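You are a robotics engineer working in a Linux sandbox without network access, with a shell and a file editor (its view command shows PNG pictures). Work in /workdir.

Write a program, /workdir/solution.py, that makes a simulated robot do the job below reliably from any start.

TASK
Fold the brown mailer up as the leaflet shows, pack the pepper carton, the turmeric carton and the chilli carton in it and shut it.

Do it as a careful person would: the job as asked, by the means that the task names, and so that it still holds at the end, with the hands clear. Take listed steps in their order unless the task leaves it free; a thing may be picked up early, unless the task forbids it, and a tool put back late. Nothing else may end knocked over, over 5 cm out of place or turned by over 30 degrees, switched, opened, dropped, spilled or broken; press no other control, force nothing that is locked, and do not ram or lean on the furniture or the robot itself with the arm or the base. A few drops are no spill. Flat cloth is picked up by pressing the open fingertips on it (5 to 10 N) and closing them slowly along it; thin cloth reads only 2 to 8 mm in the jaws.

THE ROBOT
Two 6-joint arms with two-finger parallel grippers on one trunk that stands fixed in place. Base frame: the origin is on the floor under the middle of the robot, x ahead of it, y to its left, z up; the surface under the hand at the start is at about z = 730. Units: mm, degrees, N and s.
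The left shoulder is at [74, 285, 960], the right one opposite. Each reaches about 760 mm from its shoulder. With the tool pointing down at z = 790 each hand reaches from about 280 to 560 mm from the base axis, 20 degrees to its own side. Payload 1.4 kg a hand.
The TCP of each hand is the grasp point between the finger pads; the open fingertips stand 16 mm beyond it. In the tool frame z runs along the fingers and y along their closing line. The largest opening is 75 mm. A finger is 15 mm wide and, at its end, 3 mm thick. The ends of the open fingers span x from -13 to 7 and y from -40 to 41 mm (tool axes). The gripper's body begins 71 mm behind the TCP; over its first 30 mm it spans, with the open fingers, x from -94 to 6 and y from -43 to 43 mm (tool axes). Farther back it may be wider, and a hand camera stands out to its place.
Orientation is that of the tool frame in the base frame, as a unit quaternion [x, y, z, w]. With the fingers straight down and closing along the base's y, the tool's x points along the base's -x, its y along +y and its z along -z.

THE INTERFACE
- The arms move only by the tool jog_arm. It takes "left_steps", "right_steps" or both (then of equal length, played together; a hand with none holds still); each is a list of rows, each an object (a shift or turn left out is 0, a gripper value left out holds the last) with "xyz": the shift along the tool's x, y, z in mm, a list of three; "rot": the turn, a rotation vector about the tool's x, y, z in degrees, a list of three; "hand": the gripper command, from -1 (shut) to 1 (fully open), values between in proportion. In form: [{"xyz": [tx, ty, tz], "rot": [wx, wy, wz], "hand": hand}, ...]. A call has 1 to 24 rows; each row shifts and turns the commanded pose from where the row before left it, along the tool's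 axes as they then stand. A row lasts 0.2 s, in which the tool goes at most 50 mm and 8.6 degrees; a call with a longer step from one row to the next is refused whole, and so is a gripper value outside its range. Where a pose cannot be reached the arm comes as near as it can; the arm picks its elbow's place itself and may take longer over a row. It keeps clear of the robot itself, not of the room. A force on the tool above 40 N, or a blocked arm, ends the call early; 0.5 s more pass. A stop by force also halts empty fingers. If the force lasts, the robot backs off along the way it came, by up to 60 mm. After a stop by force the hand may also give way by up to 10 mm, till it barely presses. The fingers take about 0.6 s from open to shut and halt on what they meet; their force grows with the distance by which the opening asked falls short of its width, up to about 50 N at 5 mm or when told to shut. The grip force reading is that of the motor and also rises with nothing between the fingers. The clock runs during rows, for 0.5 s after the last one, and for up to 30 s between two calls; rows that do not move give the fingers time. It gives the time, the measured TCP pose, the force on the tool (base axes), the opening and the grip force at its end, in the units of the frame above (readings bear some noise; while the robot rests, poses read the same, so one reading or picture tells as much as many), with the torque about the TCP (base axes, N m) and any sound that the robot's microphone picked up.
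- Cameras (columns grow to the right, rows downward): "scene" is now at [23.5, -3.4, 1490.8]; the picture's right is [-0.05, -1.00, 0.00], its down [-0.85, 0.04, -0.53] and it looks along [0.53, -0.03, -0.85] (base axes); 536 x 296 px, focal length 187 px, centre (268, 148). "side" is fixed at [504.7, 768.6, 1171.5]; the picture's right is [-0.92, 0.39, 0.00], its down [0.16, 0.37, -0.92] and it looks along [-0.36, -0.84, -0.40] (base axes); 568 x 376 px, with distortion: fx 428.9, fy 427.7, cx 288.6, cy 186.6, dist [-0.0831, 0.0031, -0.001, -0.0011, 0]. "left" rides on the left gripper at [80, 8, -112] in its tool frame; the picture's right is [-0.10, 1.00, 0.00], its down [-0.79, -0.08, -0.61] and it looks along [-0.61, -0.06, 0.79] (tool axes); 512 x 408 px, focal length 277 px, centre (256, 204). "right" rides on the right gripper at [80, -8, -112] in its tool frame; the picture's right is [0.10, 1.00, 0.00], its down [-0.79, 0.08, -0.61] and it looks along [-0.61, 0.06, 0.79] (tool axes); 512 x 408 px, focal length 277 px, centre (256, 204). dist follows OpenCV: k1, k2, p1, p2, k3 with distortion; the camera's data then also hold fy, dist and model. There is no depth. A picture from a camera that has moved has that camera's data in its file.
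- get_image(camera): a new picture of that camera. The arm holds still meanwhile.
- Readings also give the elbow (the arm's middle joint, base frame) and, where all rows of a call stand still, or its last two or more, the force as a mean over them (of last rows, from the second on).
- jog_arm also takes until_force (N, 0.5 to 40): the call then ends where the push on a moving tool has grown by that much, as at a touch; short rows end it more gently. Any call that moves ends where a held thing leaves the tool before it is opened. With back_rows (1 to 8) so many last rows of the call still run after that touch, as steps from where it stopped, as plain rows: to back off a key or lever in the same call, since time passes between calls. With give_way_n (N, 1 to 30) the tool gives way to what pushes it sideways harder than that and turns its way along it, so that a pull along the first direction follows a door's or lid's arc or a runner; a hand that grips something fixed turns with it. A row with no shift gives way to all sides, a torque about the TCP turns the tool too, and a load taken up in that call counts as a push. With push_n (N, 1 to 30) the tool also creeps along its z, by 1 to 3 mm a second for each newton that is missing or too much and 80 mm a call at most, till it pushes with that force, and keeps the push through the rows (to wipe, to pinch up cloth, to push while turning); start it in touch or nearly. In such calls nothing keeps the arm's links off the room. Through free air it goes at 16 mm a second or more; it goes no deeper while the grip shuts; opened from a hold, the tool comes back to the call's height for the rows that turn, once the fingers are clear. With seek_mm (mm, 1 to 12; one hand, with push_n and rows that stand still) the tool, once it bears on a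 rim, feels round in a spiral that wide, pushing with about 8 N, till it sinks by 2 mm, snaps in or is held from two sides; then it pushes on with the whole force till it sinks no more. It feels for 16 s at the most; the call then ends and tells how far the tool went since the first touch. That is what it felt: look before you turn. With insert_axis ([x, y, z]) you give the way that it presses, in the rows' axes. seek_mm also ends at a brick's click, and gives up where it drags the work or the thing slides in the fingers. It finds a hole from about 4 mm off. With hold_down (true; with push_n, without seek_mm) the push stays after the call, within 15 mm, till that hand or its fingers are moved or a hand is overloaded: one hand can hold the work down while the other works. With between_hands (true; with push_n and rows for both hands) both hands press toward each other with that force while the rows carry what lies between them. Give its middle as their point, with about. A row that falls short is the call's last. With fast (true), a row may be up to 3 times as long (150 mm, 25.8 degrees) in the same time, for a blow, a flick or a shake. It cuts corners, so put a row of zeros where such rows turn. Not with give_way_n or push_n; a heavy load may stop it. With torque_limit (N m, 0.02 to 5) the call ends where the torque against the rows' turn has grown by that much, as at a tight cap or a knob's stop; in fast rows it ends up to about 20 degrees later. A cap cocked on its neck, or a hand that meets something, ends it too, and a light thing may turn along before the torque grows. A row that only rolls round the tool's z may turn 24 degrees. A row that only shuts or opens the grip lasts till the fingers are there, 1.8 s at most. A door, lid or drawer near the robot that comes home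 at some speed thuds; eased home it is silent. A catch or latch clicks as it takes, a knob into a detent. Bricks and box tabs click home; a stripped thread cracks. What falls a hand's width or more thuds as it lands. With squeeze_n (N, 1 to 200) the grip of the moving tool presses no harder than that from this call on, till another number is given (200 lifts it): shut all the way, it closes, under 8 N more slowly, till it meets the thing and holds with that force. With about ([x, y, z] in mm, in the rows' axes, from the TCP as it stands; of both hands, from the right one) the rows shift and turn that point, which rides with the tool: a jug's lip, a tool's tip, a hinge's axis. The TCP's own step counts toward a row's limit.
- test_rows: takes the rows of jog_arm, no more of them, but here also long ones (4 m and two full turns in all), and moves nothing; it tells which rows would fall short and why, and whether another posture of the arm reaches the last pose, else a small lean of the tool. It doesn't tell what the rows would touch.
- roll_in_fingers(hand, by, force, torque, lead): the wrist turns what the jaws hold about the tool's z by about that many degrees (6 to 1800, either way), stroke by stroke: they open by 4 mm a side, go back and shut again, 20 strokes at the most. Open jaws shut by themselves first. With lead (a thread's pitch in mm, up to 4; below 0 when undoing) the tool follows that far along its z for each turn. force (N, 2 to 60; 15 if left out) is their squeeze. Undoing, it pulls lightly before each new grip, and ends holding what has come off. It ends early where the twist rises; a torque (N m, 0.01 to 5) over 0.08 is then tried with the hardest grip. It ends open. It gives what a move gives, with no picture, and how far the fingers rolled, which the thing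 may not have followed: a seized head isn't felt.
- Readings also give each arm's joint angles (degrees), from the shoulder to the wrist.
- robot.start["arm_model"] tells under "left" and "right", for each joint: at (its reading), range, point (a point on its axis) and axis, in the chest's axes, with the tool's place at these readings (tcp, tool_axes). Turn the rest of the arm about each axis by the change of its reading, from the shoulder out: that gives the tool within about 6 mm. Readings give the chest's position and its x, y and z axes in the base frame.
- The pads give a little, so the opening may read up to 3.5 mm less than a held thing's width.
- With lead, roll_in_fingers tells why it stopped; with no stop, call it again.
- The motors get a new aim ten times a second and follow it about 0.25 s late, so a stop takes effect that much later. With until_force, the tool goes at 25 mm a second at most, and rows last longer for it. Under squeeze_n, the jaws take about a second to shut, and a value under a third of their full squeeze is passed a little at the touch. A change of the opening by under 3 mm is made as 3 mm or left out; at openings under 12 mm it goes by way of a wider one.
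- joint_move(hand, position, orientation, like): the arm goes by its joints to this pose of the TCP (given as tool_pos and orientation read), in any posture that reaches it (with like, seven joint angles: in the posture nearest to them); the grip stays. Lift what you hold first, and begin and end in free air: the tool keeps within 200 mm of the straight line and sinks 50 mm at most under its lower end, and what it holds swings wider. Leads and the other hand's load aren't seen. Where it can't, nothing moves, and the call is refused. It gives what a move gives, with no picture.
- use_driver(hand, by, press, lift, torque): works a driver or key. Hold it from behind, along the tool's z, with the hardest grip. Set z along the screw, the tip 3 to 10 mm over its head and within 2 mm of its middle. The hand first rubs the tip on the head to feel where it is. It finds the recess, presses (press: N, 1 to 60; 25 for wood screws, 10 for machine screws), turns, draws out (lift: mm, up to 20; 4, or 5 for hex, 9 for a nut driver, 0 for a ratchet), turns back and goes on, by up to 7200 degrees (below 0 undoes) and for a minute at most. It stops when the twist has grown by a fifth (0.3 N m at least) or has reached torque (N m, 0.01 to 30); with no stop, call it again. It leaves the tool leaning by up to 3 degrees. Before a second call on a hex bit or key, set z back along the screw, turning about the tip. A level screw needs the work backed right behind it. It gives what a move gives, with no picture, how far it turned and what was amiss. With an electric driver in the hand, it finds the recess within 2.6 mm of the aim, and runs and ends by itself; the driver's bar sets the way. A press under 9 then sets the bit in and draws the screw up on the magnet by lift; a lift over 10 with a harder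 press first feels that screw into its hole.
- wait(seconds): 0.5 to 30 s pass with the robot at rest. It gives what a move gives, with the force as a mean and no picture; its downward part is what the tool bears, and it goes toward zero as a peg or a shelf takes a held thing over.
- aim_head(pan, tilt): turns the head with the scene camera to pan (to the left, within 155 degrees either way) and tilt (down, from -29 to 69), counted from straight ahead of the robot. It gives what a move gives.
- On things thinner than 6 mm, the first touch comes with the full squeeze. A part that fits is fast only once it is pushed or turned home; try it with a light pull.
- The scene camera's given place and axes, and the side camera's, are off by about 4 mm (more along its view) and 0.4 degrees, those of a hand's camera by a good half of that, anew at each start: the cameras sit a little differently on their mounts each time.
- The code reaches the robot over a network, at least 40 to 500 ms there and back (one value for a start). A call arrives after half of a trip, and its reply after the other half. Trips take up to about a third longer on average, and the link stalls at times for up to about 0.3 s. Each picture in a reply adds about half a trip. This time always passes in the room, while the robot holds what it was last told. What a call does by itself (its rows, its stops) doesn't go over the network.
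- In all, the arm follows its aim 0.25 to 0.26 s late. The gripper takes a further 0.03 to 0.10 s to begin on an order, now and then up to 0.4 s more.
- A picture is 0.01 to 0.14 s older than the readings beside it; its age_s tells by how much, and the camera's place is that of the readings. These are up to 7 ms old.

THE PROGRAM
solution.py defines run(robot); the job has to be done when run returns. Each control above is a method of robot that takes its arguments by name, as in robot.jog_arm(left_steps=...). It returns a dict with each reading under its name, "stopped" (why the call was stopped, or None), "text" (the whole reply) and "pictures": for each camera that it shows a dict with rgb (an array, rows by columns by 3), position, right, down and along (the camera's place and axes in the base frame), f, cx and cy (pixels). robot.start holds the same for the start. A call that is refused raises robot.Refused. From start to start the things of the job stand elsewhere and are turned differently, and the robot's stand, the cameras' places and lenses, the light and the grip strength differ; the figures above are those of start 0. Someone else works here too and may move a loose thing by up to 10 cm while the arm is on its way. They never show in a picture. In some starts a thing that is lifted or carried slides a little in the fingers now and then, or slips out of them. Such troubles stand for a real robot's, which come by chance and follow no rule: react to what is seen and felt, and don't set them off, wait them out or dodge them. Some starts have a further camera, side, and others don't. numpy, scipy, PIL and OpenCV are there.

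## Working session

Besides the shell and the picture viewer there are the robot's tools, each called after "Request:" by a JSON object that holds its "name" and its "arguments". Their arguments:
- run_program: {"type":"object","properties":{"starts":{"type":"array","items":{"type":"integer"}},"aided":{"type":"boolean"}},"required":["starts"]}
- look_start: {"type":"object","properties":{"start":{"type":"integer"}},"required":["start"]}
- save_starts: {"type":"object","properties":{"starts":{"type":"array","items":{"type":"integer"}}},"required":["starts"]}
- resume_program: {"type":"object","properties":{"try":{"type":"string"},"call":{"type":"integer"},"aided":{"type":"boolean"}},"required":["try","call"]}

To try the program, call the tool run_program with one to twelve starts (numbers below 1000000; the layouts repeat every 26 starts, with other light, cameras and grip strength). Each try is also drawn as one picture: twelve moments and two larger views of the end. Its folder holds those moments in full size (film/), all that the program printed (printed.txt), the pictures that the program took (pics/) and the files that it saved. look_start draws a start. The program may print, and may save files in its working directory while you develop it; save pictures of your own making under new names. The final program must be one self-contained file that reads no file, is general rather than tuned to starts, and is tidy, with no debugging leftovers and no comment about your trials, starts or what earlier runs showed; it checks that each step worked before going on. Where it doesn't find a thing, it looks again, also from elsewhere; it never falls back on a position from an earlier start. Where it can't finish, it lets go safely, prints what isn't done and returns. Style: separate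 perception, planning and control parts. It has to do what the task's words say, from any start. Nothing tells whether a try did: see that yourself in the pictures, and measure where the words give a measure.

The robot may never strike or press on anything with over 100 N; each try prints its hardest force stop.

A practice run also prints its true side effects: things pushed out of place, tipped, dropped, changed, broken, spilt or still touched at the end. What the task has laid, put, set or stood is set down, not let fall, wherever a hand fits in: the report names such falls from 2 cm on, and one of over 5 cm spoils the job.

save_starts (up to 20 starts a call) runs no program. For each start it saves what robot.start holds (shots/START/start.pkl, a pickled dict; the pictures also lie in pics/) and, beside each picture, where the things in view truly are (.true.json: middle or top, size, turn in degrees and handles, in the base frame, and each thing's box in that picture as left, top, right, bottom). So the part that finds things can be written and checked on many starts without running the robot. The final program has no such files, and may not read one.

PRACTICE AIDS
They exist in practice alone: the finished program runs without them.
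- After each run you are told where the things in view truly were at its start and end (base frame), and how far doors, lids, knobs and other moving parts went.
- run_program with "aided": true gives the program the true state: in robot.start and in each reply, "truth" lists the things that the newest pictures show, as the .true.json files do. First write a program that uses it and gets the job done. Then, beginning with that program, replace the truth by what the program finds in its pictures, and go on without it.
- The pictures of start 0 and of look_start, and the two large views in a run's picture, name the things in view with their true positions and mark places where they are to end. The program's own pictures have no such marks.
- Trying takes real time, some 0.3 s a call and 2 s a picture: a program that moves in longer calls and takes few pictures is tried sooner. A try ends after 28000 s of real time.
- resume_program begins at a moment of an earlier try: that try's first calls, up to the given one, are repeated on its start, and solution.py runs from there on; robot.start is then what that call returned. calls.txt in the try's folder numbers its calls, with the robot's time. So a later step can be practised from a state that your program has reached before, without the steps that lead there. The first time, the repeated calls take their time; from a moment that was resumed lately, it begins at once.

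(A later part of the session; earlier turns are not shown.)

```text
truly, at the end (base frame, mm): brown mailer middle [400.0, 45.0, 741.0], turned -89.0 degrees; pepper carton middle [404.0, 95.0, 750.0], turned -89.0 degrees; brown mailer inside top [404.0, 45.0, 742.0], turned -89.0 degrees; turmeric carton middle [742.0, -218.0, 748.0], turned 161.0 degrees; chilli carton middle [639.0, -236.0, 748.0], turned 69.0 degrees; brown mailer left lid wing middle [450.0, 142.0, 839.0], turned to -0.8 degrees (shut 90.0, open 0.0); brown mailer right lid wing middle [449.0, -50.0, 839.0], turned to 12.3 degrees (shut 90.0, open 0.0); brown mailer left wall top middle [399.0, 129.0, 793.0], turned to 87.8 degrees (shut 90.0, open 0.0); brown mailer right wall top middle [402.0, -39.0, 793.0], turned to 84.0 degrees (shut 90.0, open 0.0); brown mailer tuck flap middle [458.0, 46.0, 905.0], turned to -0.0 degrees (shut 90.0, open 0.0); brown mailer left front ear middle [372.0, 128.0, 765.0], turned to 89.4 degrees (shut 90.0, open 0.0); brown mailer right front ear middle [375.0, -39.0, 765.0], turned to 89.4 degrees (shut 90.0, open 0.0); brown mailer left inner wall middle [399.0, 126.0, 768.0], turned to 91.4 degrees (shut 90.0, open 0.0); brown mailer left outer wall middle [399.0, 131.0, 767.0], turned to 89.5 degrees (shut 90.0, open 0.0); brown mailer right inner wall middle [401.0, -36.0, 768.0], turned to 95.1 degrees (shut 90.0, open 0.0); brown mailer right outer wall middle [402.0, -41.0, 767.0], turned to 89.5 degrees (shut 90.0, open 0.0)
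truly, parts that move: brown mailer left inner wall turns from 90 (shut) to 0 (open) degrees: -0 at the start, -0 to 112.4 on the way, 91.4 at the end; brown mailer left wall top turns from 90 (shut) to 0 (open) degrees: -0 at the start, -1 to 100.9 on the way, 87.8 at the end; brown mailer left outer wall turns from 90 (shut) to 0 (open) degrees: 0 at the start, -0.1 to 90.5 on the way, 89.5 at the end; brown mailer front wall turns from 90 (shut) to 0 (open) degrees: 0 at the start, 0 to 144 on the way, 89.9 at the end; brown mailer right front ear turns from 90 (shut) to 0 (open) degrees: -0 at the start, -10.8 to 172 on the way, 89.4 at the end; brown mailer left front ear turns from 90 (shut) to 0 (open) degrees: -0 at the start, -0.1 to 172 on the way, 89.4 at the end; brown mailer left back ear turns from 90 (shut) to 0 (open) degrees: 0 at the start, -32.2 to 172 on the way, 89.4 at the end; brown mailer right outer wall turns from 90 (shut) to 0 (open) degrees: 0 at the start, 0 to 90.5 on the way, 89.5 at the end
#0 0s looking for the blank
#11 14s folding the front wall up
#85 132s lifting the lid
#104 175s folding the back wall up
#114 203s folding the ears in
#129 236s folding the ears in
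#136 250s folding the ears in
#152 283s folding the ears in
#159 297s rolling the side walls in
#184 351s rolling the side walls in
#207 394s packing the pepper carton
While packing the pepper carton: stopped in row 3 (left hand): the force on the tool passed its limit at 40 N (the readings are from after the stop); the commanded pose is now the measured one.
#221 416s packing the pepper carton
While packing the pepper carton: stopped in row 4 (left hand): the force on the tool passed its limit at 40 N (the readings are from after the stop); the commanded pose is now the measured one.
#235 435s packing the pepper carton
{'innerL': 91, 'topL': 88, 'outerL': 90, 'front': 90, 'fearR': 89, 'fearL': 89, 'bearL': 89, 'outerR': 90, 'wingL': -1, 'topR': 84, 'innerR': 95, 'back': 89, 'lid': -5, 'bearR': 89, 'wingR': 12, 'tuck': 0}
CRASH find2:2348 < see_packed:2143 < pack:2126 < <lambda>:1847 < action2:2390 < ensure:1822 KeyError('pepper')

start 35: the program ran to its end; ended at 433 s after 220 calls; force stops 0; side effects: none; picture: runs/052_start35/film.png
truly, at the start (base frame, mm): brown mailer middle [472.0, 5.0, 741.0], turned -45.0 degrees; pepper carton middle [313.0, 271.0, 748.0], turned -69.0 degrees; brown mailer inside top [474.0, 8.0, 742.0], turned -45.0 degrees; turmeric carton middle [637.0, -268.0, 748.0], turned -89.0 degrees; chilli carton middle [715.0, -231.0, 748.0], turned 35.0 degrees; brown mailer left inner wall middle [353.0, 124.0, 741.0], turned to -0.0 degrees (shut 90.0, open 0.0); brown mailer left wall top middle [372.0, 104.0, 741.0], turned to -0.0 degrees (shut 90.0, open 0.0); brown mailer left outer wall middle [392.0, 84.0, 741.0], turned to 0.0 degrees (shut 90.0, open 0.0); brown mailer left front ear middle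 [349.0, 28.0, 741.0], turned to -0.0 degrees (shut 90.0, open 0.0); brown mailer left back ear middle [448.0, 127.0, 741.0], turned to 0.0 degrees (shut 90.0, open 0.0); brown mailer front wall middle [421.0, -46.0, 741.0], turned to 0.0 degrees (shut 90.0, open 0.0); brown mailer left lid wing middle [505.0, 175.0, 741.0], turned to 0.0 degrees (shut 90.0, open 0.0); brown mailer back wall middle [523.0, 56.0, 741.0], turned to -0.0 degrees (shut 90.0, open 0.0); sample parcel work board middle [520.0, 53.0, 735.0], turned -45.0 degrees; brown mailer lid middle [573.0, 106.0, 741.0], turned to -0.0 degrees (shut 90.0, open 0.0); brown mailer right front ear middle [495.0, -118.0, 741.0], turned to -0.0 degrees (shut 90.0, open 0.0)
truly, at the end (base frame, mm): brown mailer middle [403.0, 42.0, 741.0], turned -88.0 degrees; pepper carton middle [411.0, 92.0, 750.0], turned -87.0 degrees; brown mailer inside top [407.0, 42.0, 742.0], turned -88.0 degrees; turmeric carton middle [637.0, -268.0, 748.0], turned -89.0 degrees; chilli carton middle [715.0, -231.0, 748.0], turned 35.0 degrees; brown mailer right lid wing middle [453.0, -52.0, 839.0], turned to 11.7 degrees (shut 90.0, open 0.0); brown mailer left lid wing middle [449.0, 141.0, 839.0], turned to -0.8 degrees (shut 90.0, open 0.0); brown mailer right wall top middle [406.0, -42.0, 793.0], turned to 85.6 degrees (shut 90.0, open 0.0); brown mailer left wall top middle [399.0, 126.0, 793.0], turned to 87.8 degrees (shut 90.0, open 0.0); brown mailer tuck flap middle [458.0, 44.0, 905.0], turned to 0.0 degrees (shut 90.0, open 0.0); brown mailer right front ear middle [380.0, -43.0, 765.0], turned to 89.4 degrees (shut 90.0, open 0.0); brown mailer left front ear middle [373.0, 125.0, 765.0], turned to 89.4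 degrees (shut 90.0, open 0.0); brown mailer right inner wall middle [406.0, -39.0, 768.0], turned to 93.6 degrees (shut 90.0, open 0.0); brown mailer right outer wall middle [406.0, -44.0, 767.0], turned to 89.5 degrees (shut 90.0, open 0.0); brown mailer left inner wall middle [399.0, 123.0, 768.0], turned to 91.4 degrees (shut 90.0, open 0.0); brown mailer left outer wall middle [399.0, 128.0, 767.0], turned to 89.5 degrees (shut 90.0, open 0.0)
truly, parts that move: brown mailer left inner wall turns from 90 (shut) to 0 (open) degrees: -0 at the start, -0 to 108.3 on the way, 91.4 at the end; brown mailer left wall top turns from 90 (shut) to 0 (open) degrees: -0 at the start, -0.9 to 100.6 on the way, 87.8 at the end; brown mailer left outer wall turns from 90 (shut) to 0 (open) degrees: 0 at the start, -0.2 to 90.5 on the way, 89.5 at the end; brown mailer left front ear turns from 90 (shut) to 0 (open) degrees: -0 at the start, -4.3 to 172 on the way, 89.4 at the end; brown mailer left back ear turns from 90 (shut) to 0 (open) degrees: 0 at the start, -54.1 to 172 on the way, 89.4 at the end; brown mailer front wall turns from 90 (shut) to 0 (open) degrees: 0 at the start, 0 to 145.2 on the way, 89.8 at the end; brown mailer left lid wing turns from 90 (shut) to 0 (open) degrees: 0 at the start, -1 to 0.1 on the way, -0.8 at the end; brown mailer back wall turns from 90 (shut) to 0 (open) degrees: -0 at the start, -0 to 159.7 on the way, 89.2 at the end
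#0 0s looking for the blank
#11 15s folding the front wall up
#72 118s lifting the lid
#92 163s folding the back wall up
#102 193s folding the ears in
#117 226s folding the ears in
#124 240s folding the ears in
#140 272s folding the ears in
#147 287s rolling the side walls in
#180 354s rolling the side walls in
#202 398s packing the pepper carton
{'innerL': 91, 'topL': 88, 'outerL': 90, 'fearL': 89, 'bearL': 89, 'front': 90, 'wingL': -1, 'back': 89, 'lid': -4, 'fearR': 89, 'outerR': 90, 'topR': 86, 'innerR': 94, 'bearR': 89, 'wingR': 12, 'tuck': 0}
CRASH find2:2348 < see_packed:2143 < pack:2126 < <lambda>:1847 < action2:2390 < ensure:1822 KeyError('pepper')

start 37: the program ran to its end; ended at 453 s after 212 calls; force stops 0; side effects: none; picture: runs/052_start37/film.png
truly, at the start (base frame, mm): brown mailer middle [435.0, -63.0, 741.0], turned -46.0 degrees; pepper carton middle [272.0, 220.0, 748.0], turned 31.0 degrees; brown mailer inside top [438.0, -60.0, 742.0], turned -46.0 degrees; turmeric carton middle [694.0, -294.0, 748.0], turned -10.0 degrees; chilli carton middle [658.0, -108.0, 748.0], turned 100.0 degrees; brown mailer front wall middle [384.0, -113.0, 741.0], turned to 0.0 degrees (shut 90.0, open 0.0); brown mailer right front ear middle [456.0, -186.0, 741.0], turned to -0.0 degrees (shut 90.0, open 0.0); brown mailer left inner wall middle [318.0, 57.0, 741.0], turned to -0.0 degrees (shut 90.0, open 0.0); brown mailer left wall top middle [337.0, 38.0, 741.0], turned to -0.0 degrees (shut 90.0, open 0.0); brown mailer left outer wall middle [357.0, 17.0, 741.0], turned to 0.0 degrees (shut 90.0, open 0.0); brown mailer left front ear middle [313.0, -38.0, 741.0], turned to -0.0 degrees (shut 90.0, open 0.0); brown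 mailer right outer wall middle [513.0, -143.0, 741.0], turned to 0.0 degrees (shut 90.0, open 0.0); brown mailer right wall top middle [533.0, -164.0, 741.0], turned to -0.0 degrees (shut 90.0, open 0.0); brown mailer left back ear middle [413.0, 60.0, 741.0], turned to 0.0 degrees (shut 90.0, open 0.0); brown mailer right inner wall middle [552.0, -183.0, 741.0], turned to -0.0 degrees (shut 90.0, open 0.0); brown mailer back wall middle [487.0, -13.0, 741.0], turned to -0.0 degrees (shut 90.0, open 0.0)
truly, at the end (base frame, mm): brown mailer middle [385.0, -3.0, 741.0], turned -88.0 degrees; pepper carton middle [393.0, 47.0, 750.0], turned 92.0 degrees; brown mailer inside top [389.0, -3.0, 742.0], turned -88.0 degrees; turmeric carton middle [694.0, -294.0, 748.0], turned -10.0 degrees; chilli carton middle [658.0, -108.0, 748.0], turned 100.0 degrees; brown mailer left lid wing middle [433.0, 95.0, 839.0], turned to -0.8 degrees (shut 90.0, open 0.0); brown mailer right lid wing middle [436.0, -97.0, 839.0], turned to 12.1 degrees (shut 90.0, open 0.0); brown mailer left wall top middle [382.0, 81.0, 793.0], turned to 88.4 degrees (shut 90.0, open 0.0); brown mailer right wall top middle [388.0, -87.0, 793.0], turned to 87.0 degrees (shut 90.0, open 0.0); brown mailer tuck flap middle [442.0, -1.0, 905.0], turned to 0.1 degrees (shut 90.0, open 0.0); brown mailer left front ear middle [356.0, 79.0, 765.0], turned to 89.4 degrees (shut 90.0, open 0.0); brown mailer right front ear middle [362.0, -88.0, 765.0], turned to 89.4 degrees (shut 90.0, open 0.0); brown mailer left inner wall middle [382.0, 78.0, 768.0], turned to 90.8 degrees (shut 90.0, open 0.0); brown mailer left outer wall middle [382.0, 83.0, 767.0], turned to 89.5 degrees (shut 90.0, open 0.0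); brown mailer right inner wall middle [388.0, -84.0, 768.0], turned to 92.2 degrees (shut 90.0, open 0.0); brown mailer right outer wall middle [389.0, -89.0, 767.0], turned to 89.5 degrees (shut 90.0, open 0.0)
truly, parts that move: brown mailer front wall turns from 90 (shut) to 0 (open) degrees: 0 at the start, 0 to 147.1 on the way, 89.7 at the end; brown mailer right front ear turns from 90 (shut) to 0 (open) degrees: -0 at the start, -17.8 to 172 on the way, 89.4 at the end; brown mailer left inner wall turns from 90 (shut) to 0 (open) degrees: -0 at the start, -0 to 111.1 on the way, 90.8 at the end; brown mailer left wall top turns from 90 (shut) to 0 (open) degrees: -0 at the start, -1 to 101.8 on the way, 88.4 at the end; brown mailer left outer wall turns from 90 (shut) to 0 (open) degrees: 0 at the start, -0.1 to 90.5 on the way, 89.5 at the end; brown mailer left front ear turns from 90 (shut) to 0 (open) degrees: -0 at the start, -8.1 to 172 on the way, 89.4 at the end; brown mailer right outer wall turns from 90 (shut) to 0 (open) degrees: 0 at the start, 0 to 90.5 on the way, 89.5 at the end; brown mailer right wall top turns from 90 (shut) to 0 (open) degrees: -0 at the start, -0 to 101.4 on the way, 87 at the end
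#0 0s looking for the blank
#11 17s folding the front wall up
#55 101s lifting the lid
#74 146s folding the back wall up
#84 176s folding the ears in
#99 212s folding the ears in
#106 228s folding the ears in
#122 263s folding the ears in
#129 279s rolling the side walls in
#162 350s rolling the side walls in
#185 398s packing the pepper carton
{'front': 90, 'fearR': 89, 'innerL': 91, 'topL': 88, 'outerL': 90, 'fearL': 89, 'outerR': 90, 'topR': 87, 'bearL': 89, 'innerR': 92, 'back': 89, 'wingL': -1, 'lid': -5, 'bearR': 89, 'wingR': 12, 'tuck': 0}
CRASH find2:2348 < see_packed:2143 < pack:2126 < <lambda>:1847 < action2:2390 < ensure:1822 KeyError('pepper')

start 38: the program ran to its end; ended at 444 s after 258 calls; force stops 0; side effects: none; picture: runs/052_start38/film.png
truly, at the start (base frame, mm): brown mailer middle [401.0, 5.0, 741.0], turned -45.0 degrees; pepper carton middle [269.0, 255.0, 748.0], turned -87.0 degrees; brown mailer inside top [404.0, 8.0, 742.0], turned -45.0 degrees; turmeric carton middle [562.0, -238.0, 748.0], turned 147.0 degrees; chilli carton middle [467.0, -187.0, 748.0], turned 124.0 degrees; brown mailer left wall top middle [302.0, 104.0, 741.0], turned to -0.0 degrees (shut 90.0, open 0.0); brown mailer left inner wall middle [282.0, 124.0, 741.0], turned to -0.0 degrees (shut 90.0, open 0.0); brown mailer left outer wall middle [322.0, 84.0, 741.0], turned to 0.0 degrees (shut 90.0, open 0.0); brown mailer left back ear middle [378.0, 127.0, 741.0], turned to 0.0 degrees (shut 90.0, open 0.0); brown mailer left front ear middle [278.0, 28.0, 741.0], turned to -0.0 degrees (shut 90.0, open 0.0); brown mailer left lid wing middle [434.0, 175.0, 741.0], turned to 0.0 degrees (shut 90.0, open 0.0); brown mailer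 back wall middle [452.0, 56.0, 741.0], turned to -0.0 degrees (shut 90.0, open 0.0); sample parcel work board middle [449.0, 53.0, 735.0], turned -45.0 degrees; brown mailer front wall middle [350.0, -46.0, 741.0], turned to 0.0 degrees (shut 90.0, open 0.0); brown mailer lid middle [502.0, 106.0, 741.0], turned to -0.0 degrees (shut 90.0, open 0.0); brown mailer tuck flap middle [550.0, 154.0, 741.0], turned to -0.0 degrees (shut 90.0, open 0.0)
truly, at the end (base frame, mm): brown mailer middle [398.0, 5.0, 741.0], turned -85.0 degrees; pepper carton middle [397.0, 55.0, 750.0], turned -88.0 degrees; brown mailer inside top [402.0, 6.0, 742.0], turned -85.0 degrees; turmeric carton middle [566.0, -284.0, 748.0], turned 142.0 degrees; chilli carton middle [635.0, -212.0, 748.0], turned 155.0 degrees; brown mailer left wall top middle [390.0, 89.0, 793.0], turned to 91.6 degrees (shut 90.0, open 0.0); brown mailer left lid wing middle [447.0, 105.0, 838.0], turned to -22.1 degrees (shut 90.0, open 0.0); brown mailer right wall top middle [406.0, -78.0, 793.0], turned to 85.3 degrees (shut 90.0, open 0.0); brown mailer right lid wing middle [454.0, -86.0, 839.0], turned to 12.7 degrees (shut 90.0, open 0.0); brown mailer tuck flap middle [456.0, 11.0, 905.0], turned to 0.0 degrees (shut 90.0, open 0.0); brown mailer left front ear middle [363.0, 86.0, 765.0], turned to 89.4 degrees (shut 90.0, open 0.0); brown mailer right front ear middle [379.0, -81.0, 765.0], turned to 89.4 degrees (shut 90.0, open 0.0); brown mailer left outer wall middle [390.0, 91.0, 767.0], turned to 89.5 degrees (shut 90.0, open 0.0); brown mailer left inner wall middle [390.0, 86.0, 768.0], turned to 87.6 degrees (shut 90.0, open 0.0); brown mailer right inner wall middle [406.0, -75.0, 768.0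], turned to 93.9 degrees (shut 90.0, open 0.0); brown mailer right outer wall middle [406.0, -80.0, 767.0], turned to 89.5 degrees (shut 90.0, open 0.0)
truly, parts that move: brown mailer left wall top turns from 90 (shut) to 0 (open) degrees: -0 at the start, -1.1 to 103.4 on the way, 91.6 at the end; brown mailer left inner wall turns from 90 (shut) to 0 (open) degrees: -0 at the start, -0 to 108 on the way, 87.6 at the end; brown mailer left outer wall turns from 90 (shut) to 0 (open) degrees: 0 at the start, -0.6 to 90.5 on the way, 89.5 at the end; brown mailer left back ear turns from 90 (shut) to 0 (open) degrees: 0 at the start, -46.8 to 172 on the way, 89.4 at the end; brown mailer left front ear turns from 90 (shut) to 0 (open) degrees: -0 at the start, -5.5 to 172 on the way, 89.4 at the end; brown mailer left lid wing turns from 90 (shut) to 0 (open) degrees: 0 at the start, -22.4 to 0.2 on the way, -22.1 at the end; brown mailer back wall turns from 90 (shut) to 0 (open) degrees: -0 at the start, -0 to 157.7 on the way, 89 at the end; brown mailer front wall turns from 90 (shut) to 0 (open) degrees: 0 at the start, 0 to 146.7 on the way, 89.4 at the end
#0 0s looking for the blank
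#11 12s folding the front wall up
#94 134s lifting the lid
#116 186s folding the back wall up
#138 231s folding the ears in
#153 260s folding the ears in
#160 273s folding the ears in
#176 303s folding the ears in
#183 316s rolling the side walls in
#208 364s rolling the side walls in
#231 405s packing the pepper carton
{'topL': 92, 'innerL': 88, 'outerL': 90, 'bearL': 89, 'fearL': 89, 'wingL': -22, 'back': 89, 'front': 89, 'lid': -5, 'tuck': 0, 'fearR': 89, 'outerR': 90, 'topR': 85, 'innerR': 94, 'bearR': 89, 'wingR': 13}
CRASH find2:2348 < see_packed:2143 < pack:2126 < <lambda>:1847 < action2:2390 < ensure:1822 KeyError('pepper')

start 42: the program ran to its end; ended at 430 s after 220 calls; force stops 0; side effects: none; picture: runs/052_start42/film.png
truly, at the start (base frame, mm): brown mailer middle [401.0, 5.0, 741.0], turned -45.0 degrees; pepper carton middle [243.0, 271.0, 748.0], turned 150.0 degrees; brown mailer inside top [404.0, 8.0, 742.0], turned -45.0 degrees; turmeric carton middle [604.0, -281.0, 748.0], turned -44.0 degrees; chilli carton middle [632.0, -91.0, 748.0], turned -102.0 degrees; brown mailer right front ear middle [424.0, -118.0, 741.0], turned to -0.0 degrees (shut 90.0, open 0.0); brown mailer front wall middle [350.0, -46.0, 741.0], turned to 0.0 degrees (shut 90.0, open 0.0); brown mailer right outer wall middle [480.0, -74.0, 741.0], turned to 0.0 degrees (shut 90.0, open 0.0); brown mailer right wall top middle [500.0, -94.0, 741.0], turned to -0.0 degrees (shut 90.0, open 0.0); brown mailer right inner wall middle [520.0, -114.0, 741.0], turned to -0.0 degrees (shut 90.0, open 0.0); brown mailer left inner wall middle [282.0, 124.0, 741.0], turned to -0.0 degrees (shut 90.0, open 0.0); brown mailer left wall top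 middle [302.0, 104.0, 741.0], turned to -0.0 degrees (shut 90.0, open 0.0); brown mailer left outer wall middle [322.0, 84.0, 741.0], turned to 0.0 degrees (shut 90.0, open 0.0); brown mailer left front ear middle [278.0, 28.0, 741.0], turned to -0.0 degrees (shut 90.0, open 0.0); brown mailer left back ear middle [378.0, 127.0, 741.0], turned to 0.0 degrees (shut 90.0, open 0.0); brown mailer right back ear middle [523.0, -18.0, 741.0], turned to 0.0 degrees (shut 90.0, open 0.0)
truly, at the end (base frame, mm): brown mailer middle [396.0, 4.0, 741.0], turned -86.0 degrees; pepper carton middle [401.0, 54.0, 750.0], turned 94.0 degrees; brown mailer inside top [400.0, 4.0, 742.0], turned -86.0 degrees; turmeric carton middle [604.0, -281.0, 748.0], turned -44.0 degrees; chilli carton middle [641.0, -161.0, 748.0], turned -84.0 degrees; brown mailer left lid wing middle [440.0, 104.0, 839.0], turned to -0.9 degrees (shut 90.0, open 0.0); brown mailer left wall top middle [390.0, 87.0, 793.0], turned to 87.6 degrees (shut 90.0, open 0.0); brown mailer right lid wing middle [451.0, -88.0, 839.0], turned to 12.2 degrees (shut 90.0, open 0.0); brown mailer right wall top middle [403.0, -80.0, 793.0], turned to 88.8 degrees (shut 90.0, open 0.0); brown mailer tuck flap middle [454.0, 8.0, 905.0], turned to -0.0 degrees (shut 90.0, open 0.0); brown mailer left front ear middle [364.0, 85.0, 765.0], turned to 89.4 degrees (shut 90.0, open 0.0); brown mailer right front ear middle [376.0, -82.0, 765.0], turned to 89.4 degrees (shut 90.0, open 0.0); brown mailer left inner wall middle [390.0, 85.0, 768.0], turned to 91.6 degrees (shut 90.0, open 0.0); brown mailer left outer wall middle [390.0, 90.0, 767.0], turned to 89.5 degrees (shut 90.0, open 0.0); brown mailer lid middle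 [447.0, 8.0, 838.0], turned to -4.9 degrees (shut 90.0, open 0.0); brown mailer right inner wall middle [403.0, -77.0, 768.0], turned to 90.4 degrees (shut 90.0, open 0.0)
truly, parts that move: brown mailer right front ear turns from 90 (shut) to 0 (open) degrees: -0 at the start, -13.8 to 172 on the way, 89.4 at the end; brown mailer front wall turns from 90 (shut) to 0 (open) degrees: 0 at the start, 0 to 145.6 on the way, 89.9 at the end; brown mailer right outer wall turns from 90 (shut) to 0 (open) degrees: 0 at the start, 0 to 90.5 on the way, 89.5 at the end; brown mailer right wall top turns from 90 (shut) to 0 (open) degrees: -0 at the start, -0 to 99.9 on the way, 88.8 at the end; brown mailer right inner wall turns from 90 (shut) to 0 (open) degrees: -0 at the start, -0 to 113.3 on the way, 90.4 at the end; brown mailer left inner wall turns from 90 (shut) to 0 (open) degrees: -0 at the start, -0 to 114.5 on the way, 91.6 at the end; brown mailer left wall top turns from 90 (shut) to 0 (open) degrees: -0 at the start, -1 to 100.6 on the way, 87.6 at the end; brown mailer left outer wall turns from 90 (shut) to 0 (open) degrees: 0 at the start, -0.1 to 90.5 on the way, 89.5 at the end
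#0 0s looking for the blank
#11 14s folding the front wall up
#72 116s lifting the lid
#91 158s folding the back wall up
#101 188s folding the ears in
#116 221s folding the ears in
#123 235s folding the ears in
#139 269s folding the ears in
#146 283s rolling the side walls in
#170 336s rolling the side walls in
#193 381s packing the pepper carton
{'fearR': 89, 'front': 90, 'outerR': 90, 'topR': 89, 'innerR': 90, 'innerL': 92, 'topL': 88, 'outerL': 90, 'fearL': 89, 'bearL': 89, 'bearR': 89, 'wingL': -1, 'back': 89, 'lid': -5, 'wingR': 12, 'tuck': 0}
CRASH find2:2348 < see_packed:2143 < pack:2126 < <lambda>:1847 < action2:2390 < ensure:1822 KeyError('pepper')

start 43: the program ran to its end; ended at 412 s after 221 calls; force stops 0; side effects: none; picture: runs/052_start43/film.png
truly, at the start (base frame, mm): brown mailer middle [348.0, -14.0, 741.0], turned -45.0 degrees; pepper carton middle [234.0, 255.0, 748.0], turned 75.0 degrees; brown mailer inside top [351.0, -11.0, 742.0], turned -45.0 degrees; turmeric carton middle [630.0, -144.0, 748.0], turned 52.0 degrees; chilli carton middle [526.0, -233.0, 748.0], turned 124.0 degrees; brown mailer left back ear middle [324.0, 109.0, 741.0], turned to 0.0 degrees (shut 90.0, open 0.0); brown mailer left lid wing middle [381.0, 156.0, 741.0], turned to 0.0 degrees (shut 90.0, open 0.0); brown mailer left wall top middle [248.0, 85.0, 741.0], turned to -0.0 degrees (shut 90.0, open 0.0); brown mailer right front ear middle [372.0, -136.0, 741.0], turned to -0.0 degrees (shut 90.0, open 0.0); brown mailer left outer wall middle [268.0, 65.0, 741.0], turned to 0.0 degrees (shut 90.0, open 0.0); brown mailer left inner wall middle [229.0, 104.0, 741.0], turned to -0.0 degrees (shut 90.0, open 0.0); sample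 parcel work board middle [365.0, 63.0, 735.0], turned -45.0 degrees; brown mailer back wall middle [399.0, 38.0, 741.0], turned to -0.0 degrees (shut 90.0, open 0.0); brown mailer right outer wall middle [428.0, -92.0, 741.0], turned to 0.0 degrees (shut 90.0, open 0.0); brown mailer right wall top middle [448.0, -112.0, 741.0], turned to -0.0 degrees (shut 90.0, open 0.0); brown mailer front wall middle [298.0, -65.0, 741.0], turned to 0.0 degrees (shut 90.0, open 0.0)
truly, at the end (base frame, mm): brown mailer middle [384.0, -27.0, 741.0], turned -86.0 degrees; pepper carton middle [386.0, 23.0, 750.0], turned 95.0 degrees; brown mailer inside top [388.0, -27.0, 742.0], turned -86.0 degrees; turmeric carton middle [612.0, -184.0, 748.0], turned 51.0 degrees; chilli carton middle [559.0, -325.0, 748.0], turned 110.0 degrees; brown mailer left lid wing middle [427.0, 72.0, 839.0], turned to -0.8 degrees (shut 90.0, open 0.0); brown mailer right lid wing middle [437.0, -120.0, 839.0], turned to 12.4 degrees (shut 90.0, open 0.0); brown mailer left wall top middle [378.0, 56.0, 793.0], turned to 89.7 degrees (shut 90.0, open 0.0); brown mailer right wall top middle [390.0, -111.0, 793.0], turned to 91.3 degrees (shut 90.0, open 0.0); brown mailer tuck flap middle [439.0, -23.0, 905.0], turned to 0.1 degrees (shut 90.0, open 0.0); brown mailer right front ear middle [363.0, -113.0, 765.0], turned to 89.4 degrees (shut 90.0, open 0.0); brown mailer left front ear middle [351.0, 54.0, 765.0], turned to 89.4 degrees (shut 90.0, open 0.0); brown mailer left outer wall middle [377.0, 58.0, 767.0], turned to 89.5 degrees (shut 90.0, open 0.0); brown mailer left inner wall middle [378.0, 53.0, 768.0], turned to 89.5 degrees (shut 90.0, open 0.0); brown mailer right inner wall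 middle [389.0, -108.0, 768.0], turned to 87.9 degrees (shut 90.0, open 0.0); brown mailer right outer wall middle [390.0, -113.0, 767.0], turned to 89.5 degrees (shut 90.0, open 0.0)
truly, parts that move: brown mailer left back ear turns from 90 (shut) to 0 (open) degrees: 0 at the start, -36.1 to 172 on the way, 89.4 at the end; brown mailer left lid wing turns from 90 (shut) to 0 (open) degrees: 0 at the start, -11.2 to 0 on the way, -0.8 at the end; brown mailer left wall top turns from 90 (shut) to 0 (open) degrees: -0 at the start, -1.1 to 100.6 on the way, 89.7 at the end; brown mailer right front ear turns from 90 (shut) to 0 (open) degrees: -0 at the start, -18.4 to 172 on the way, 89.4 at the end; brown mailer left outer wall turns from 90 (shut) to 0 (open) degrees: 0 at the start, -0.1 to 90.5 on the way, 89.5 at the end; brown mailer left inner wall turns from 90 (shut) to 0 (open) degrees: -0 at the start, -0 to 112.7 on the way, 89.5 at the end; brown mailer back wall turns from 90 (shut) to 0 (open) degrees: -0 at the start, -0 to 155 on the way, 89.3 at the end; brown mailer right outer wall turns from 90 (shut) to 0 (open) degrees: 0 at the start, 0 to 90.5 on the way, 89.5 at the end
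#0 0s looking for the blank
#11 14s folding the front wall up
#73 116s lifting the lid
#92 156s folding the back wall up
#102 184s folding the ears in
#117 216s folding the ears in
#124 229s folding the ears in
#140 260s folding the ears in
#147 274s rolling the side walls in
#171 325s rolling the side walls in
#194 368s packing the pepper carton
{'bearL': 89, 'wingL': -1, 'topL': 90, 'fearR': 89, 'outerL': 90, 'innerL': 90, 'back': 89, 'outerR': 90, 'topR': 91, 'front': 89, 'innerR': 88, 'lid': -4, 'bearR': 89, 'wingR': 12, 'tuck': 0, 'fearL': 89}
CRASH find2:2348 < see_packed:2143 < pack:2126 < <lambda>:1847 < action2:2390 < ensure:1822 KeyError('pepper')

start 45: the program ran to its end; ended at 430 s after 213 calls; force stops 0; side effects: none; picture: runs/052_start45/film.png
truly, at the start (base frame, mm): brown mailer middle [401.0, -66.0, 741.0], turned -45.0 degrees; pepper carton middle [339.0, 158.0, 748.0], turned 103.0 degrees; brown mailer inside top [404.0, -63.0, 742.0], turned -45.0 degrees; turmeric carton middle [580.0, -308.0, 748.0], turned 59.0 degrees; chilli carton middle [676.0, -245.0, 748.0], turned -128.0 degrees; brown mailer left inner wall middle [282.0, 53.0, 741.0], turned to -0.0 degrees (shut 90.0, open 0.0); brown mailer left wall top middle [302.0, 33.0, 741.0], turned to -0.0 degrees (shut 90.0, open 0.0); brown mailer left outer wall middle [322.0, 13.0, 741.0], turned to 0.0 degrees (shut 90.0, open 0.0); brown mailer left front ear middle [278.0, -43.0, 741.0], turned to -0.0 degrees (shut 90.0, open 0.0); brown mailer left back ear middle [378.0, 57.0, 741.0], turned to 0.0 degrees (shut 90.0, open 0.0); brown mailer left lid wing middle [434.0, 104.0, 741.0], turned to 0.0 degrees (shut 90.0, open 0.0); brown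 mailer front wall middle [350.0, -116.0, 741.0], turned to 0.0 degrees (shut 90.0, open 0.0); brown mailer right front ear middle [424.0, -188.0, 741.0], turned to -0.0 degrees (shut 90.0, open 0.0); brown mailer back wall middle [452.0, -15.0, 741.0], turned to -0.0 degrees (shut 90.0, open 0.0); sample parcel work board middle [449.0, -18.0, 735.0], turned -45.0 degrees; brown mailer lid middle [502.0, 35.0, 741.0], turned to -0.0 degrees (shut 90.0, open 0.0)
truly, at the end (base frame, mm): brown mailer middle [384.0, -25.0, 741.0], turned -87.0 degrees; pepper carton middle [388.0, 26.0, 750.0], turned 93.0 degrees; brown mailer inside top [388.0, -25.0, 742.0], turned -87.0 degrees; turmeric carton middle [580.0, -308.0, 748.0], turned 59.0 degrees; chilli carton middle [676.0, -245.0, 748.0], turned -128.0 degrees; brown mailer left lid wing middle [432.0, 74.0, 839.0], turned to -1.0 degrees (shut 90.0, open 0.0); brown mailer left wall top middle [381.0, 59.0, 793.0], turned to 88.7 degrees (shut 90.0, open 0.0); brown mailer right lid wing middle [436.0, -119.0, 839.0], turned to 12.4 degrees (shut 90.0, open 0.0); brown mailer right wall top middle [388.0, -109.0, 793.0], turned to 86.9 degrees (shut 90.0, open 0.0); brown mailer tuck flap middle [443.0, -22.0, 905.0], turned to 0.1 degrees (shut 90.0, open 0.0); brown mailer left front ear middle [354.0, 57.0, 765.0], turned to 89.4 degrees (shut 90.0, open 0.0); brown mailer right front ear middle [362.0, -110.0, 765.0], turned to 89.4 degrees (shut 90.0, open 0.0); brown mailer left inner wall middle [381.0, 56.0, 768.0], turned to 90.5 degrees (shut 90.0, open 0.0); brown mailer left outer wall middle [381.0, 61.0, 767.0], turned to 89.5 degrees (shut 90.0, open 0.0); brown mailer right inner wall middle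 [388.0, -106.0, 768.0], turned to 92.3 degrees (shut 90.0, open 0.0); brown mailer lid middle [436.0, -23.0, 838.0], turned to -5.3 degrees (shut 90.0, open 0.0)
truly, parts that move: brown mailer left inner wall turns from 90 (shut) to 0 (open) degrees: -0 at the start, -0 to 112.3 on the way, 90.5 at the end; brown mailer left wall top turns from 90 (shut) to 0 (open) degrees: -0 at the start, -1 to 102.4 on the way, 88.7 at the end; brown mailer left outer wall turns from 90 (shut) to 0 (open) degrees: 0 at the start, -0.1 to 90.5 on the way, 89.5 at the end; brown mailer left front ear turns from 90 (shut) to 0 (open) degrees: -0 at the start, -8 to 172 on the way, 89.4 at the end; brown mailer left back ear turns from 90 (shut) to 0 (open) degrees: 0 at the start, -36.9 to 172 on the way, 89.4 at the end; brown mailer left lid wing turns from 90 (shut) to 0 (open) degrees: 0 at the start, -10.3 to 0 on the way, -1 at the end; brown mailer front wall turns from 90 (shut) to 0 (open) degrees: 0 at the start, 0 to 147 on the way, 89.4 at the end; brown mailer right front ear turns from 90 (shut) to 0 (open) degrees: -0 at the start, -17.4 to 172 on the way, 89.4 at the end
#0 0s looking for the blank
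#11 15s folding the front wall up
#63 107s lifting the lid
#83 152s folding the back wall up
#93 182s folding the ears in
#108 216s folding the ears in
#115 230s folding the ears in
#131 263s folding the ears in
#138 278s rolling the side walls in
#163 333s rolling the side walls in
#186 380s packing the pepper carton
{'innerL': 90, 'topL': 89, 'outerL': 90, 'fearL': 89, 'bearL': 89, 'wingL': -1, 'front': 89, 'fearR': 89, 'back': 89, 'lid': -5, 'innerR': 92, 'topR': 87, 'outerR': 90, 'bearR': 89, 'wingR': 12, 'tuck': 0}
CRASH find2:2348 < see_packed:2143 < pack:2126 < <lambda>:1847 < action2:2390 < ensure:1822 KeyError('pepper')

start 47: the program ran to its end; ended at 397 s after 224 calls; force stops 0; side effects: none; picture: runs/052_start47/film.png
truly, at the start (base frame, mm): brown mailer middle [409.0, -74.0, 741.0], turned -45.0 degrees; pepper carton middle [229.0, 222.0, 748.0], turned 46.0 degrees; brown mailer inside top [411.0, -71.0, 742.0], turned -45.0 degrees; turmeric carton middle [668.0, -263.0, 748.0], turned -64.0 degrees; chilli carton middle [479.0, -267.0, 748.0], turned 117.0 degrees; brown mailer left inner wall middle [290.0, 45.0, 741.0], turned to -0.0 degrees (shut 90.0, open 0.0); brown mailer left wall top middle [309.0, 25.0, 741.0], turned to -0.0 degrees (shut 90.0, open 0.0); brown mailer left outer wall middle [329.0, 5.0, 741.0], turned to 0.0 degrees (shut 90.0, open 0.0); brown mailer left front ear middle [286.0, -51.0, 741.0], turned to -0.0 degrees (shut 90.0, open 0.0); brown mailer front wall middle [358.0, -125.0, 741.0], turned to 0.0 degrees (shut 90.0, open 0.0); brown mailer left back ear middle [385.0, 49.0, 741.0], turned to 0.0 degrees (shut 90.0, open 0.0); brown mailer right front ear middle [432.0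, -196.0, 741.0], turned to -0.0 degrees (shut 90.0, open 0.0); brown mailer left lid wing middle [442.0, 96.0, 741.0], turned to 0.0 degrees (shut 90.0, open 0.0); brown mailer back wall middle [460.0, -23.0, 741.0], turned to -0.0 degrees (shut 90.0, open 0.0); sample parcel work board middle [457.0, -26.0, 735.0], turned -45.0 degrees; brown mailer right outer wall middle [488.0, -153.0, 741.0], turned to 0.0 degrees (shut 90.0, open 0.0)
truly, at the end (base frame, mm): brown mailer middle [393.0, -26.0, 741.0], turned -86.0 degrees; pepper carton middle [392.0, 23.0, 750.0], turned 91.0 degrees; brown mailer inside top [397.0, -26.0, 742.0], turned -86.0 degrees; turmeric carton middle [668.0, -263.0, 748.0], turned -64.0 degrees; chilli carton middle [575.0, -316.0, 748.0], turned 139.0 degrees; brown mailer left lid wing middle [437.0, 74.0, 839.0], turned to -0.9 degrees (shut 90.0, open 0.0); brown mailer left wall top middle [387.0, 58.0, 793.0], turned to 87.9 degrees (shut 90.0, open 0.0); brown mailer right wall top middle [399.0, -109.0, 793.0], turned to 87.5 degrees (shut 90.0, open 0.0); brown mailer right lid wing middle [447.0, -118.0, 839.0], turned to 12.8 degrees (shut 90.0, open 0.0); brown mailer tuck flap middle [450.0, -22.0, 905.0], turned to 0.1 degrees (shut 90.0, open 0.0); brown mailer left front ear middle [360.0, 56.0, 765.0], turned to 89.4 degrees (shut 90.0, open 0.0); brown mailer right front ear middle [373.0, -111.0, 765.0], turned to 89.4 degrees (shut 90.0, open 0.0); brown mailer left inner wall middle [387.0, 55.0, 768.0], turned to 91.3 degrees (shut 90.0, open 0.0); brown mailer left outer wall middle [387.0, 60.0, 767.0], turned to 89.5 degrees (shut 90.0, open 0.0); brown mailer right inner wall middle [399.0, -107.0, 768.0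], turned to 91.7 degrees (shut 90.0, open 0.0); brown mailer right outer wall middle [399.0, -112.0, 767.0], turned to 89.5 degrees (shut 90.0, open 0.0)
truly, parts that move: brown mailer left inner wall turns from 90 (shut) to 0 (open) degrees: -0 at the start, -0 to 110.8 on the way, 91.3 at the end; brown mailer left wall top turns from 90 (shut) to 0 (open) degrees: -0 at the start, -0.9 to 100.5 on the way, 87.9 at the end; brown mailer left outer wall turns from 90 (shut) to 0 (open) degrees: 0 at the start, -0.1 to 90.5 on the way, 89.5 at the end; brown mailer left front ear turns from 90 (shut) to 0 (open) degrees: -0 at the start, -6.4 to 172 on the way, 89.4 at the end; brown mailer front wall turns from 90 (shut) to 0 (open) degrees: 0 at the start, 0 to 146.8 on the way, 89.9 at the end; brown mailer left back ear turns from 90 (shut) to 0 (open) degrees: 0 at the start, -37.7 to 172 on the way, 89.4 at the end; brown mailer right front ear turns from 90 (shut) to 0 (open) degrees: -0 at the start, -17.1 to 172 on the way, 89.4 at the end; brown mailer left lid wing turns from 90 (shut) to 0 (open) degrees: 0 at the start, -10.8 to 0 on the way, -0.9 at the end
#0 0s looking for the blank
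#11 13s folding the front wall up
#64 94s lifting the lid
#83 134s folding the back wall up
#93 161s folding the ears in
#108 191s folding the ears in
#115 204s folding the ears in
#131 233s folding the ears in
#138 246s rolling the side walls in
#162 294s rolling the side walls in
#185 335s packing the pepper carton
While packing the pepper carton: no free way (12 mm short).
#197 352s packing the pepper carton
{'innerL': 91, 'topL': 88, 'outerL': 90, 'fearL': 89, 'front': 90, 'bearL': 89, 'fearR': 89, 'wingL': -1, 'back': 89, 'outerR': 90, 'innerR': 92, 'topR': 88, 'lid': -5, 'bearR': 89, 'wingR': 13, 'tuck': 0}
CRASH find2:2348 < see_packed:2143 < pack:2126 < <lambda>:1847 < action2:2390 < ensure:1822 KeyError('pepper')

start 49: the program ran to its end; ended at 420 s after 216 calls; force stops 0; side effects: none; picture: runs/052_start49/film.png
truly, at the start (base frame, mm): brown mailer middle [472.0, -66.0, 741.0], turned -45.0 degrees; pepper carton middle [371.0, 169.0, 748.0], turned 134.0 degrees; brown mailer inside top [474.0, -63.0, 742.0], turned -45.0 degrees; turmeric carton middle [726.0, -185.0, 748.0], turned -118.0 degrees; chilli carton middle [712.0, -289.0, 748.0], turned 156.0 degrees; brown mailer left inner wall middle [353.0, 53.0, 741.0], turned to -0.0 degrees (shut 90.0, open 0.0); brown mailer left wall top middle [372.0, 34.0, 741.0], turned to -0.0 degrees (shut 90.0, open 0.0); brown mailer left outer wall middle [392.0, 14.0, 741.0], turned to 0.0 degrees (shut 90.0, open 0.0); brown mailer left back ear middle [448.0, 57.0, 741.0], turned to 0.0 degrees (shut 90.0, open 0.0); brown mailer left front ear middle [349.0, -42.0, 741.0], turned to -0.0 degrees (shut 90.0, open 0.0); brown mailer front wall middle [421.0,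 -116.0, 741.0], turned to 0.0 degrees (shut 90.0, open 0.0); brown mailer left lid wing middle [505.0, 104.0, 741.0], turned to 0.0 degrees (shut 90.0, open 0.0); brown mailer right front ear middle [495.0, -188.0, 741.0], turned to -0.0 degrees (shut 90.0, open 0.0); brown mailer back wall middle [523.0, -15.0, 741.0], turned to -0.0 degrees (shut 90.0, open 0.0); sample parcel work board middle [520.0, -18.0, 735.0], turned -45.0 degrees; brown mailer lid middle [573.0, 35.0, 741.0], turned to -0.0 degrees (shut 90.0, open 0.0)
truly, at the end (base frame, mm): brown mailer middle [388.0, 2.0, 741.0], turned -84.0 degrees; pepper carton middle [372.0, 38.0, 750.0], turned 96.0 degrees; brown mailer inside top [392.0, 2.0, 742.0], turned -84.0 degrees; turmeric carton middle [726.0, -185.0, 748.0], turned -118.0 degrees; chilli carton middle [712.0, -289.0, 748.0], turned 156.0 degrees; brown mailer left lid wing middle [428.0, 103.0, 839.0], turned to -0.9 degrees (shut 90.0, open 0.0); brown mailer left wall top middle [379.0, 85.0, 793.0], turned to 91.1 degrees (shut 90.0, open 0.0); brown mailer right lid wing middle [445.0, -89.0, 839.0], turned to 12.6 degrees (shut 90.0, open 0.0); brown mailer tuck flap middle [444.0, 8.0, 905.0], turned to 0.0 degrees (shut 90.0, open 0.0); brown mailer right wall top middle [397.0, -81.0, 793.0], turned to 86.2 degrees (shut 90.0, open 0.0); brown mailer left front ear middle [353.0, 82.0, 765.0], turned to 89.4 degrees (shut 90.0, open 0.0); brown mailer left outer wall middle [379.0, 87.0, 767.0], turned to 89.5 degrees (shut 90.0, open 0.0); brown mailer left inner wall middle [379.0, 82.0, 768.0], turned to 88.1 degrees (shut 90.0, open 0.0); brown mailer right front ear middle [371.0, -84.0, 765.0], turned to 89.4 degrees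 (shut 90.0, open 0.0); brown mailer lid middle [438.0, 7.0, 838.0], turned to -4.1 degrees (shut 90.0, open 0.0); brown mailer right inner wall middle [397.0, -79.0, 768.0], turned to 93.0 degrees (shut 90.0, open 0.0)
truly, parts that move: brown mailer left inner wall turns from 90 (shut) to 0 (open) degrees: -0 at the start, -0 to 111.4 on the way, 88.1 at the end; brown mailer left wall top turns from 90 (shut) to 0 (open) degrees: -0 at the start, -0.9 to 103.4 on the way, 91.1 at the end; brown mailer left outer wall turns from 90 (shut) to 0 (open) degrees: 0 at the start, -0.1 to 90.5 on the way, 89.5 at the end; brown mailer left back ear turns from 90 (shut) to 0 (open) degrees: 0 at the start, -31 to 171.1 on the way, 89.4 at the end; brown mailer left front ear turns from 90 (shut) to 0 (open) degrees: -0 at the start, -5 to 172 on the way, 89.4 at the end; brown mailer front wall turns from 90 (shut) to 0 (open) degrees: 0 at the start, 0 to 146.6 on the way, 89.8 at the end; brown mailer left lid wing turns from 90 (shut) to 0 (open) degrees: 0 at the start, -12.6 to 0.1 on the way, -0.9 at the end; brown mailer right front ear turns from 90 (shut) to 0 (open) degrees: -0 at the start, -15.8 to 172 on the way, 89.4 at the end
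#0 0s looking for the blank
#11 15s folding the front wall up
#76 121s lifting the lid
#96 162s folding the back wall up
#106 192s folding the ears in
#121 226s folding the ears in
#128 240s folding the ears in
#144 273s folding the ears in
#151 287s rolling the side walls in
#175 339s rolling the side walls in
#198 385s packing the pepper carton
{'innerL': 88, 'topL': 91, 'outerL': 90, 'bearL': 89, 'fearL': 89, 'front': 90, 'wingL': -1, 'fearR': 89, 'back': 89, 'lid': -4, 'outerR': 90, 'topR': 86, 'innerR': 93, 'bearR': 89, 'wingR': 13, 'tuck': 0}
CRASH find2:2348 < see_packed:2143 < pack:2126 < <lambda>:1847 < action2:2390 < ensure:1822 KeyError('pepper')

start 51: the program ran to its end; ended at 441 s after 233 calls; force stops 0; side effects: none; picture: runs/052_start51/film.png
truly, at the start (base frame, mm): brown mailer middle [401.0, 5.0, 741.0], turned -45.0 degrees; pepper carton middle [210.0, 288.0, 748.0], turned -141.0 degrees; brown mailer inside top [404.0, 8.0, 742.0], turned -45.0 degrees; turmeric carton middle [602.0, -138.0, 748.0], turned 123.0 degrees; chilli carton middle [713.0, -145.0, 748.0], turned 73.0 degrees; brown mailer left wall top middle [302.0, 104.0, 741.0], turned to -0.0 degrees (shut 90.0, open 0.0); brown mailer left inner wall middle [282.0, 124.0, 741.0], turned to -0.0 degrees (shut 90.0, open 0.0); brown mailer left outer wall middle [322.0, 84.0, 741.0], turned to 0.0 degrees (shut 90.0, open 0.0); brown mailer left back ear middle [378.0, 128.0, 741.0], turned to 0.0 degrees (shut 90.0, open 0.0); brown mailer left front ear middle [278.0, 28.0, 741.0], turned to -0.0 degrees (shut 90.0, open 0.0); brown mailer left lid wing middle [434.0, 175.0, 741.0], turned to 0.0 degrees (shut 90.0, open 0.0); brown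 mailer back wall middle [452.0, 56.0, 741.0], turned to -0.0 degrees (shut 90.0, open 0.0); sample parcel work board middle [449.0, 53.0, 735.0], turned -45.0 degrees; brown mailer front wall middle [350.0, -46.0, 741.0], turned to 0.0 degrees (shut 90.0, open 0.0); brown mailer lid middle [502.0, 106.0, 741.0], turned to -0.0 degrees (shut 90.0, open 0.0); brown mailer tuck flap middle [550.0, 154.0, 741.0], turned to -0.0 degrees (shut 90.0, open 0.0)
truly, at the end (base frame, mm): brown mailer middle [381.0, -1.0, 741.0], turned -88.0 degrees; pepper carton middle [386.0, 51.0, 750.0], turned -88.0 degrees; brown mailer inside top [385.0, -1.0, 742.0], turned -88.0 degrees; turmeric carton middle [556.0, -247.0, 748.0], turned 107.0 degrees; chilli carton middle [713.0, -145.0, 748.0], turned 73.0 degrees; brown mailer left lid wing middle [426.0, 98.0, 839.0], turned to -0.8 degrees (shut 90.0, open 0.0); brown mailer right lid wing middle [431.0, -95.0, 839.0], turned to 11.9 degrees (shut 90.0, open 0.0); brown mailer left wall top middle [377.0, 83.0, 793.0], turned to 93.1 degrees (shut 90.0, open 0.0); brown mailer right wall top middle [384.0, -85.0, 793.0], turned to 88.0 degrees (shut 90.0, open 0.0); brown mailer tuck flap middle [435.0, 1.0, 905.0], turned to 0.0 degrees (shut 90.0, open 0.0); brown mailer left front ear middle [351.0, 81.0, 765.0], turned to 89.4 degrees (shut 90.0, open 0.0); brown mailer right front ear middle [358.0, -86.0, 765.0], turned to 89.4 degrees (shut 90.0, open 0.0); brown mailer left outer wall middle [377.0, 85.0, 767.0], turned to 89.5 degrees (shut 90.0, open 0.0); brown mailer left inner wall middle [377.0, 80.0, 767.0], turned to 86.1 degrees (shut 90.0, open 0.0); brown mailer right inner wall middle [384.0, -82.0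, 768.0], turned to 91.2 degrees (shut 90.0, open 0.0); brown mailer right outer wall middle [384.0, -87.0, 767.0], turned to 89.5 degrees (shut 90.0, open 0.0)
truly, parts that move: brown mailer left wall top turns from 90 (shut) to 0 (open) degrees: -0 at the start, -0.9 to 100.6 on the way, 93.1 at the end; brown mailer left inner wall turns from 90 (shut) to 0 (open) degrees: -0 at the start, -0 to 106.1 on the way, 86.1 at the end; brown mailer left outer wall turns from 90 (shut) to 0 (open) degrees: 0 at the start, -0.1 to 90.5 on the way, 89.5 at the end; brown mailer left back ear turns from 90 (shut) to 0 (open) degrees: 0 at the start, -49.4 to 172 on the way, 89.4 at the end; brown mailer left front ear turns from 90 (shut) to 0 (open) degrees: -0 at the start, -4.3 to 172 on the way, 89.4 at the end; brown mailer left lid wing turns from 90 (shut) to 0 (open) degrees: 0 at the start, -6.3 to 0.2 on the way, -0.8 at the end; brown mailer back wall turns from 90 (shut) to 0 (open) degrees: -0 at the start, -0 to 158.4 on the way, 89.4 at the end; brown mailer front wall turns from 90 (shut) to 0 (open) degrees: 0 at the start, 0 to 146.1 on the way, 89.8 at the end
#0 0s looking for the blank
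#11 14s folding the front wall up
#74 114s lifting the lid
#93 155s folding the back wall up
#103 184s folding the ears in
#118 216s folding the ears in
#125 230s folding the ears in
#141 262s folding the ears in
#148 276s rolling the side walls in
#172 327s rolling the side walls in
#195 371s packing the pepper carton
{'topL': 93, 'innerL': 86, 'outerL': 90, 'bearL': 89, 'fearL': 89, 'wingL': -1, 'back': 89, 'front': 90, 'lid': -3, 'tuck': 0, 'fearR': 89, 'outerR': 90, 'topR': 88, 'innerR': 91, 'bearR': 89, 'wingR': 12}
CRASH find2:2348 < see_packed:2143 < pack:2126 < <lambda>:1847 < action2:2390 < ensure:1822 KeyError('pepper')
```

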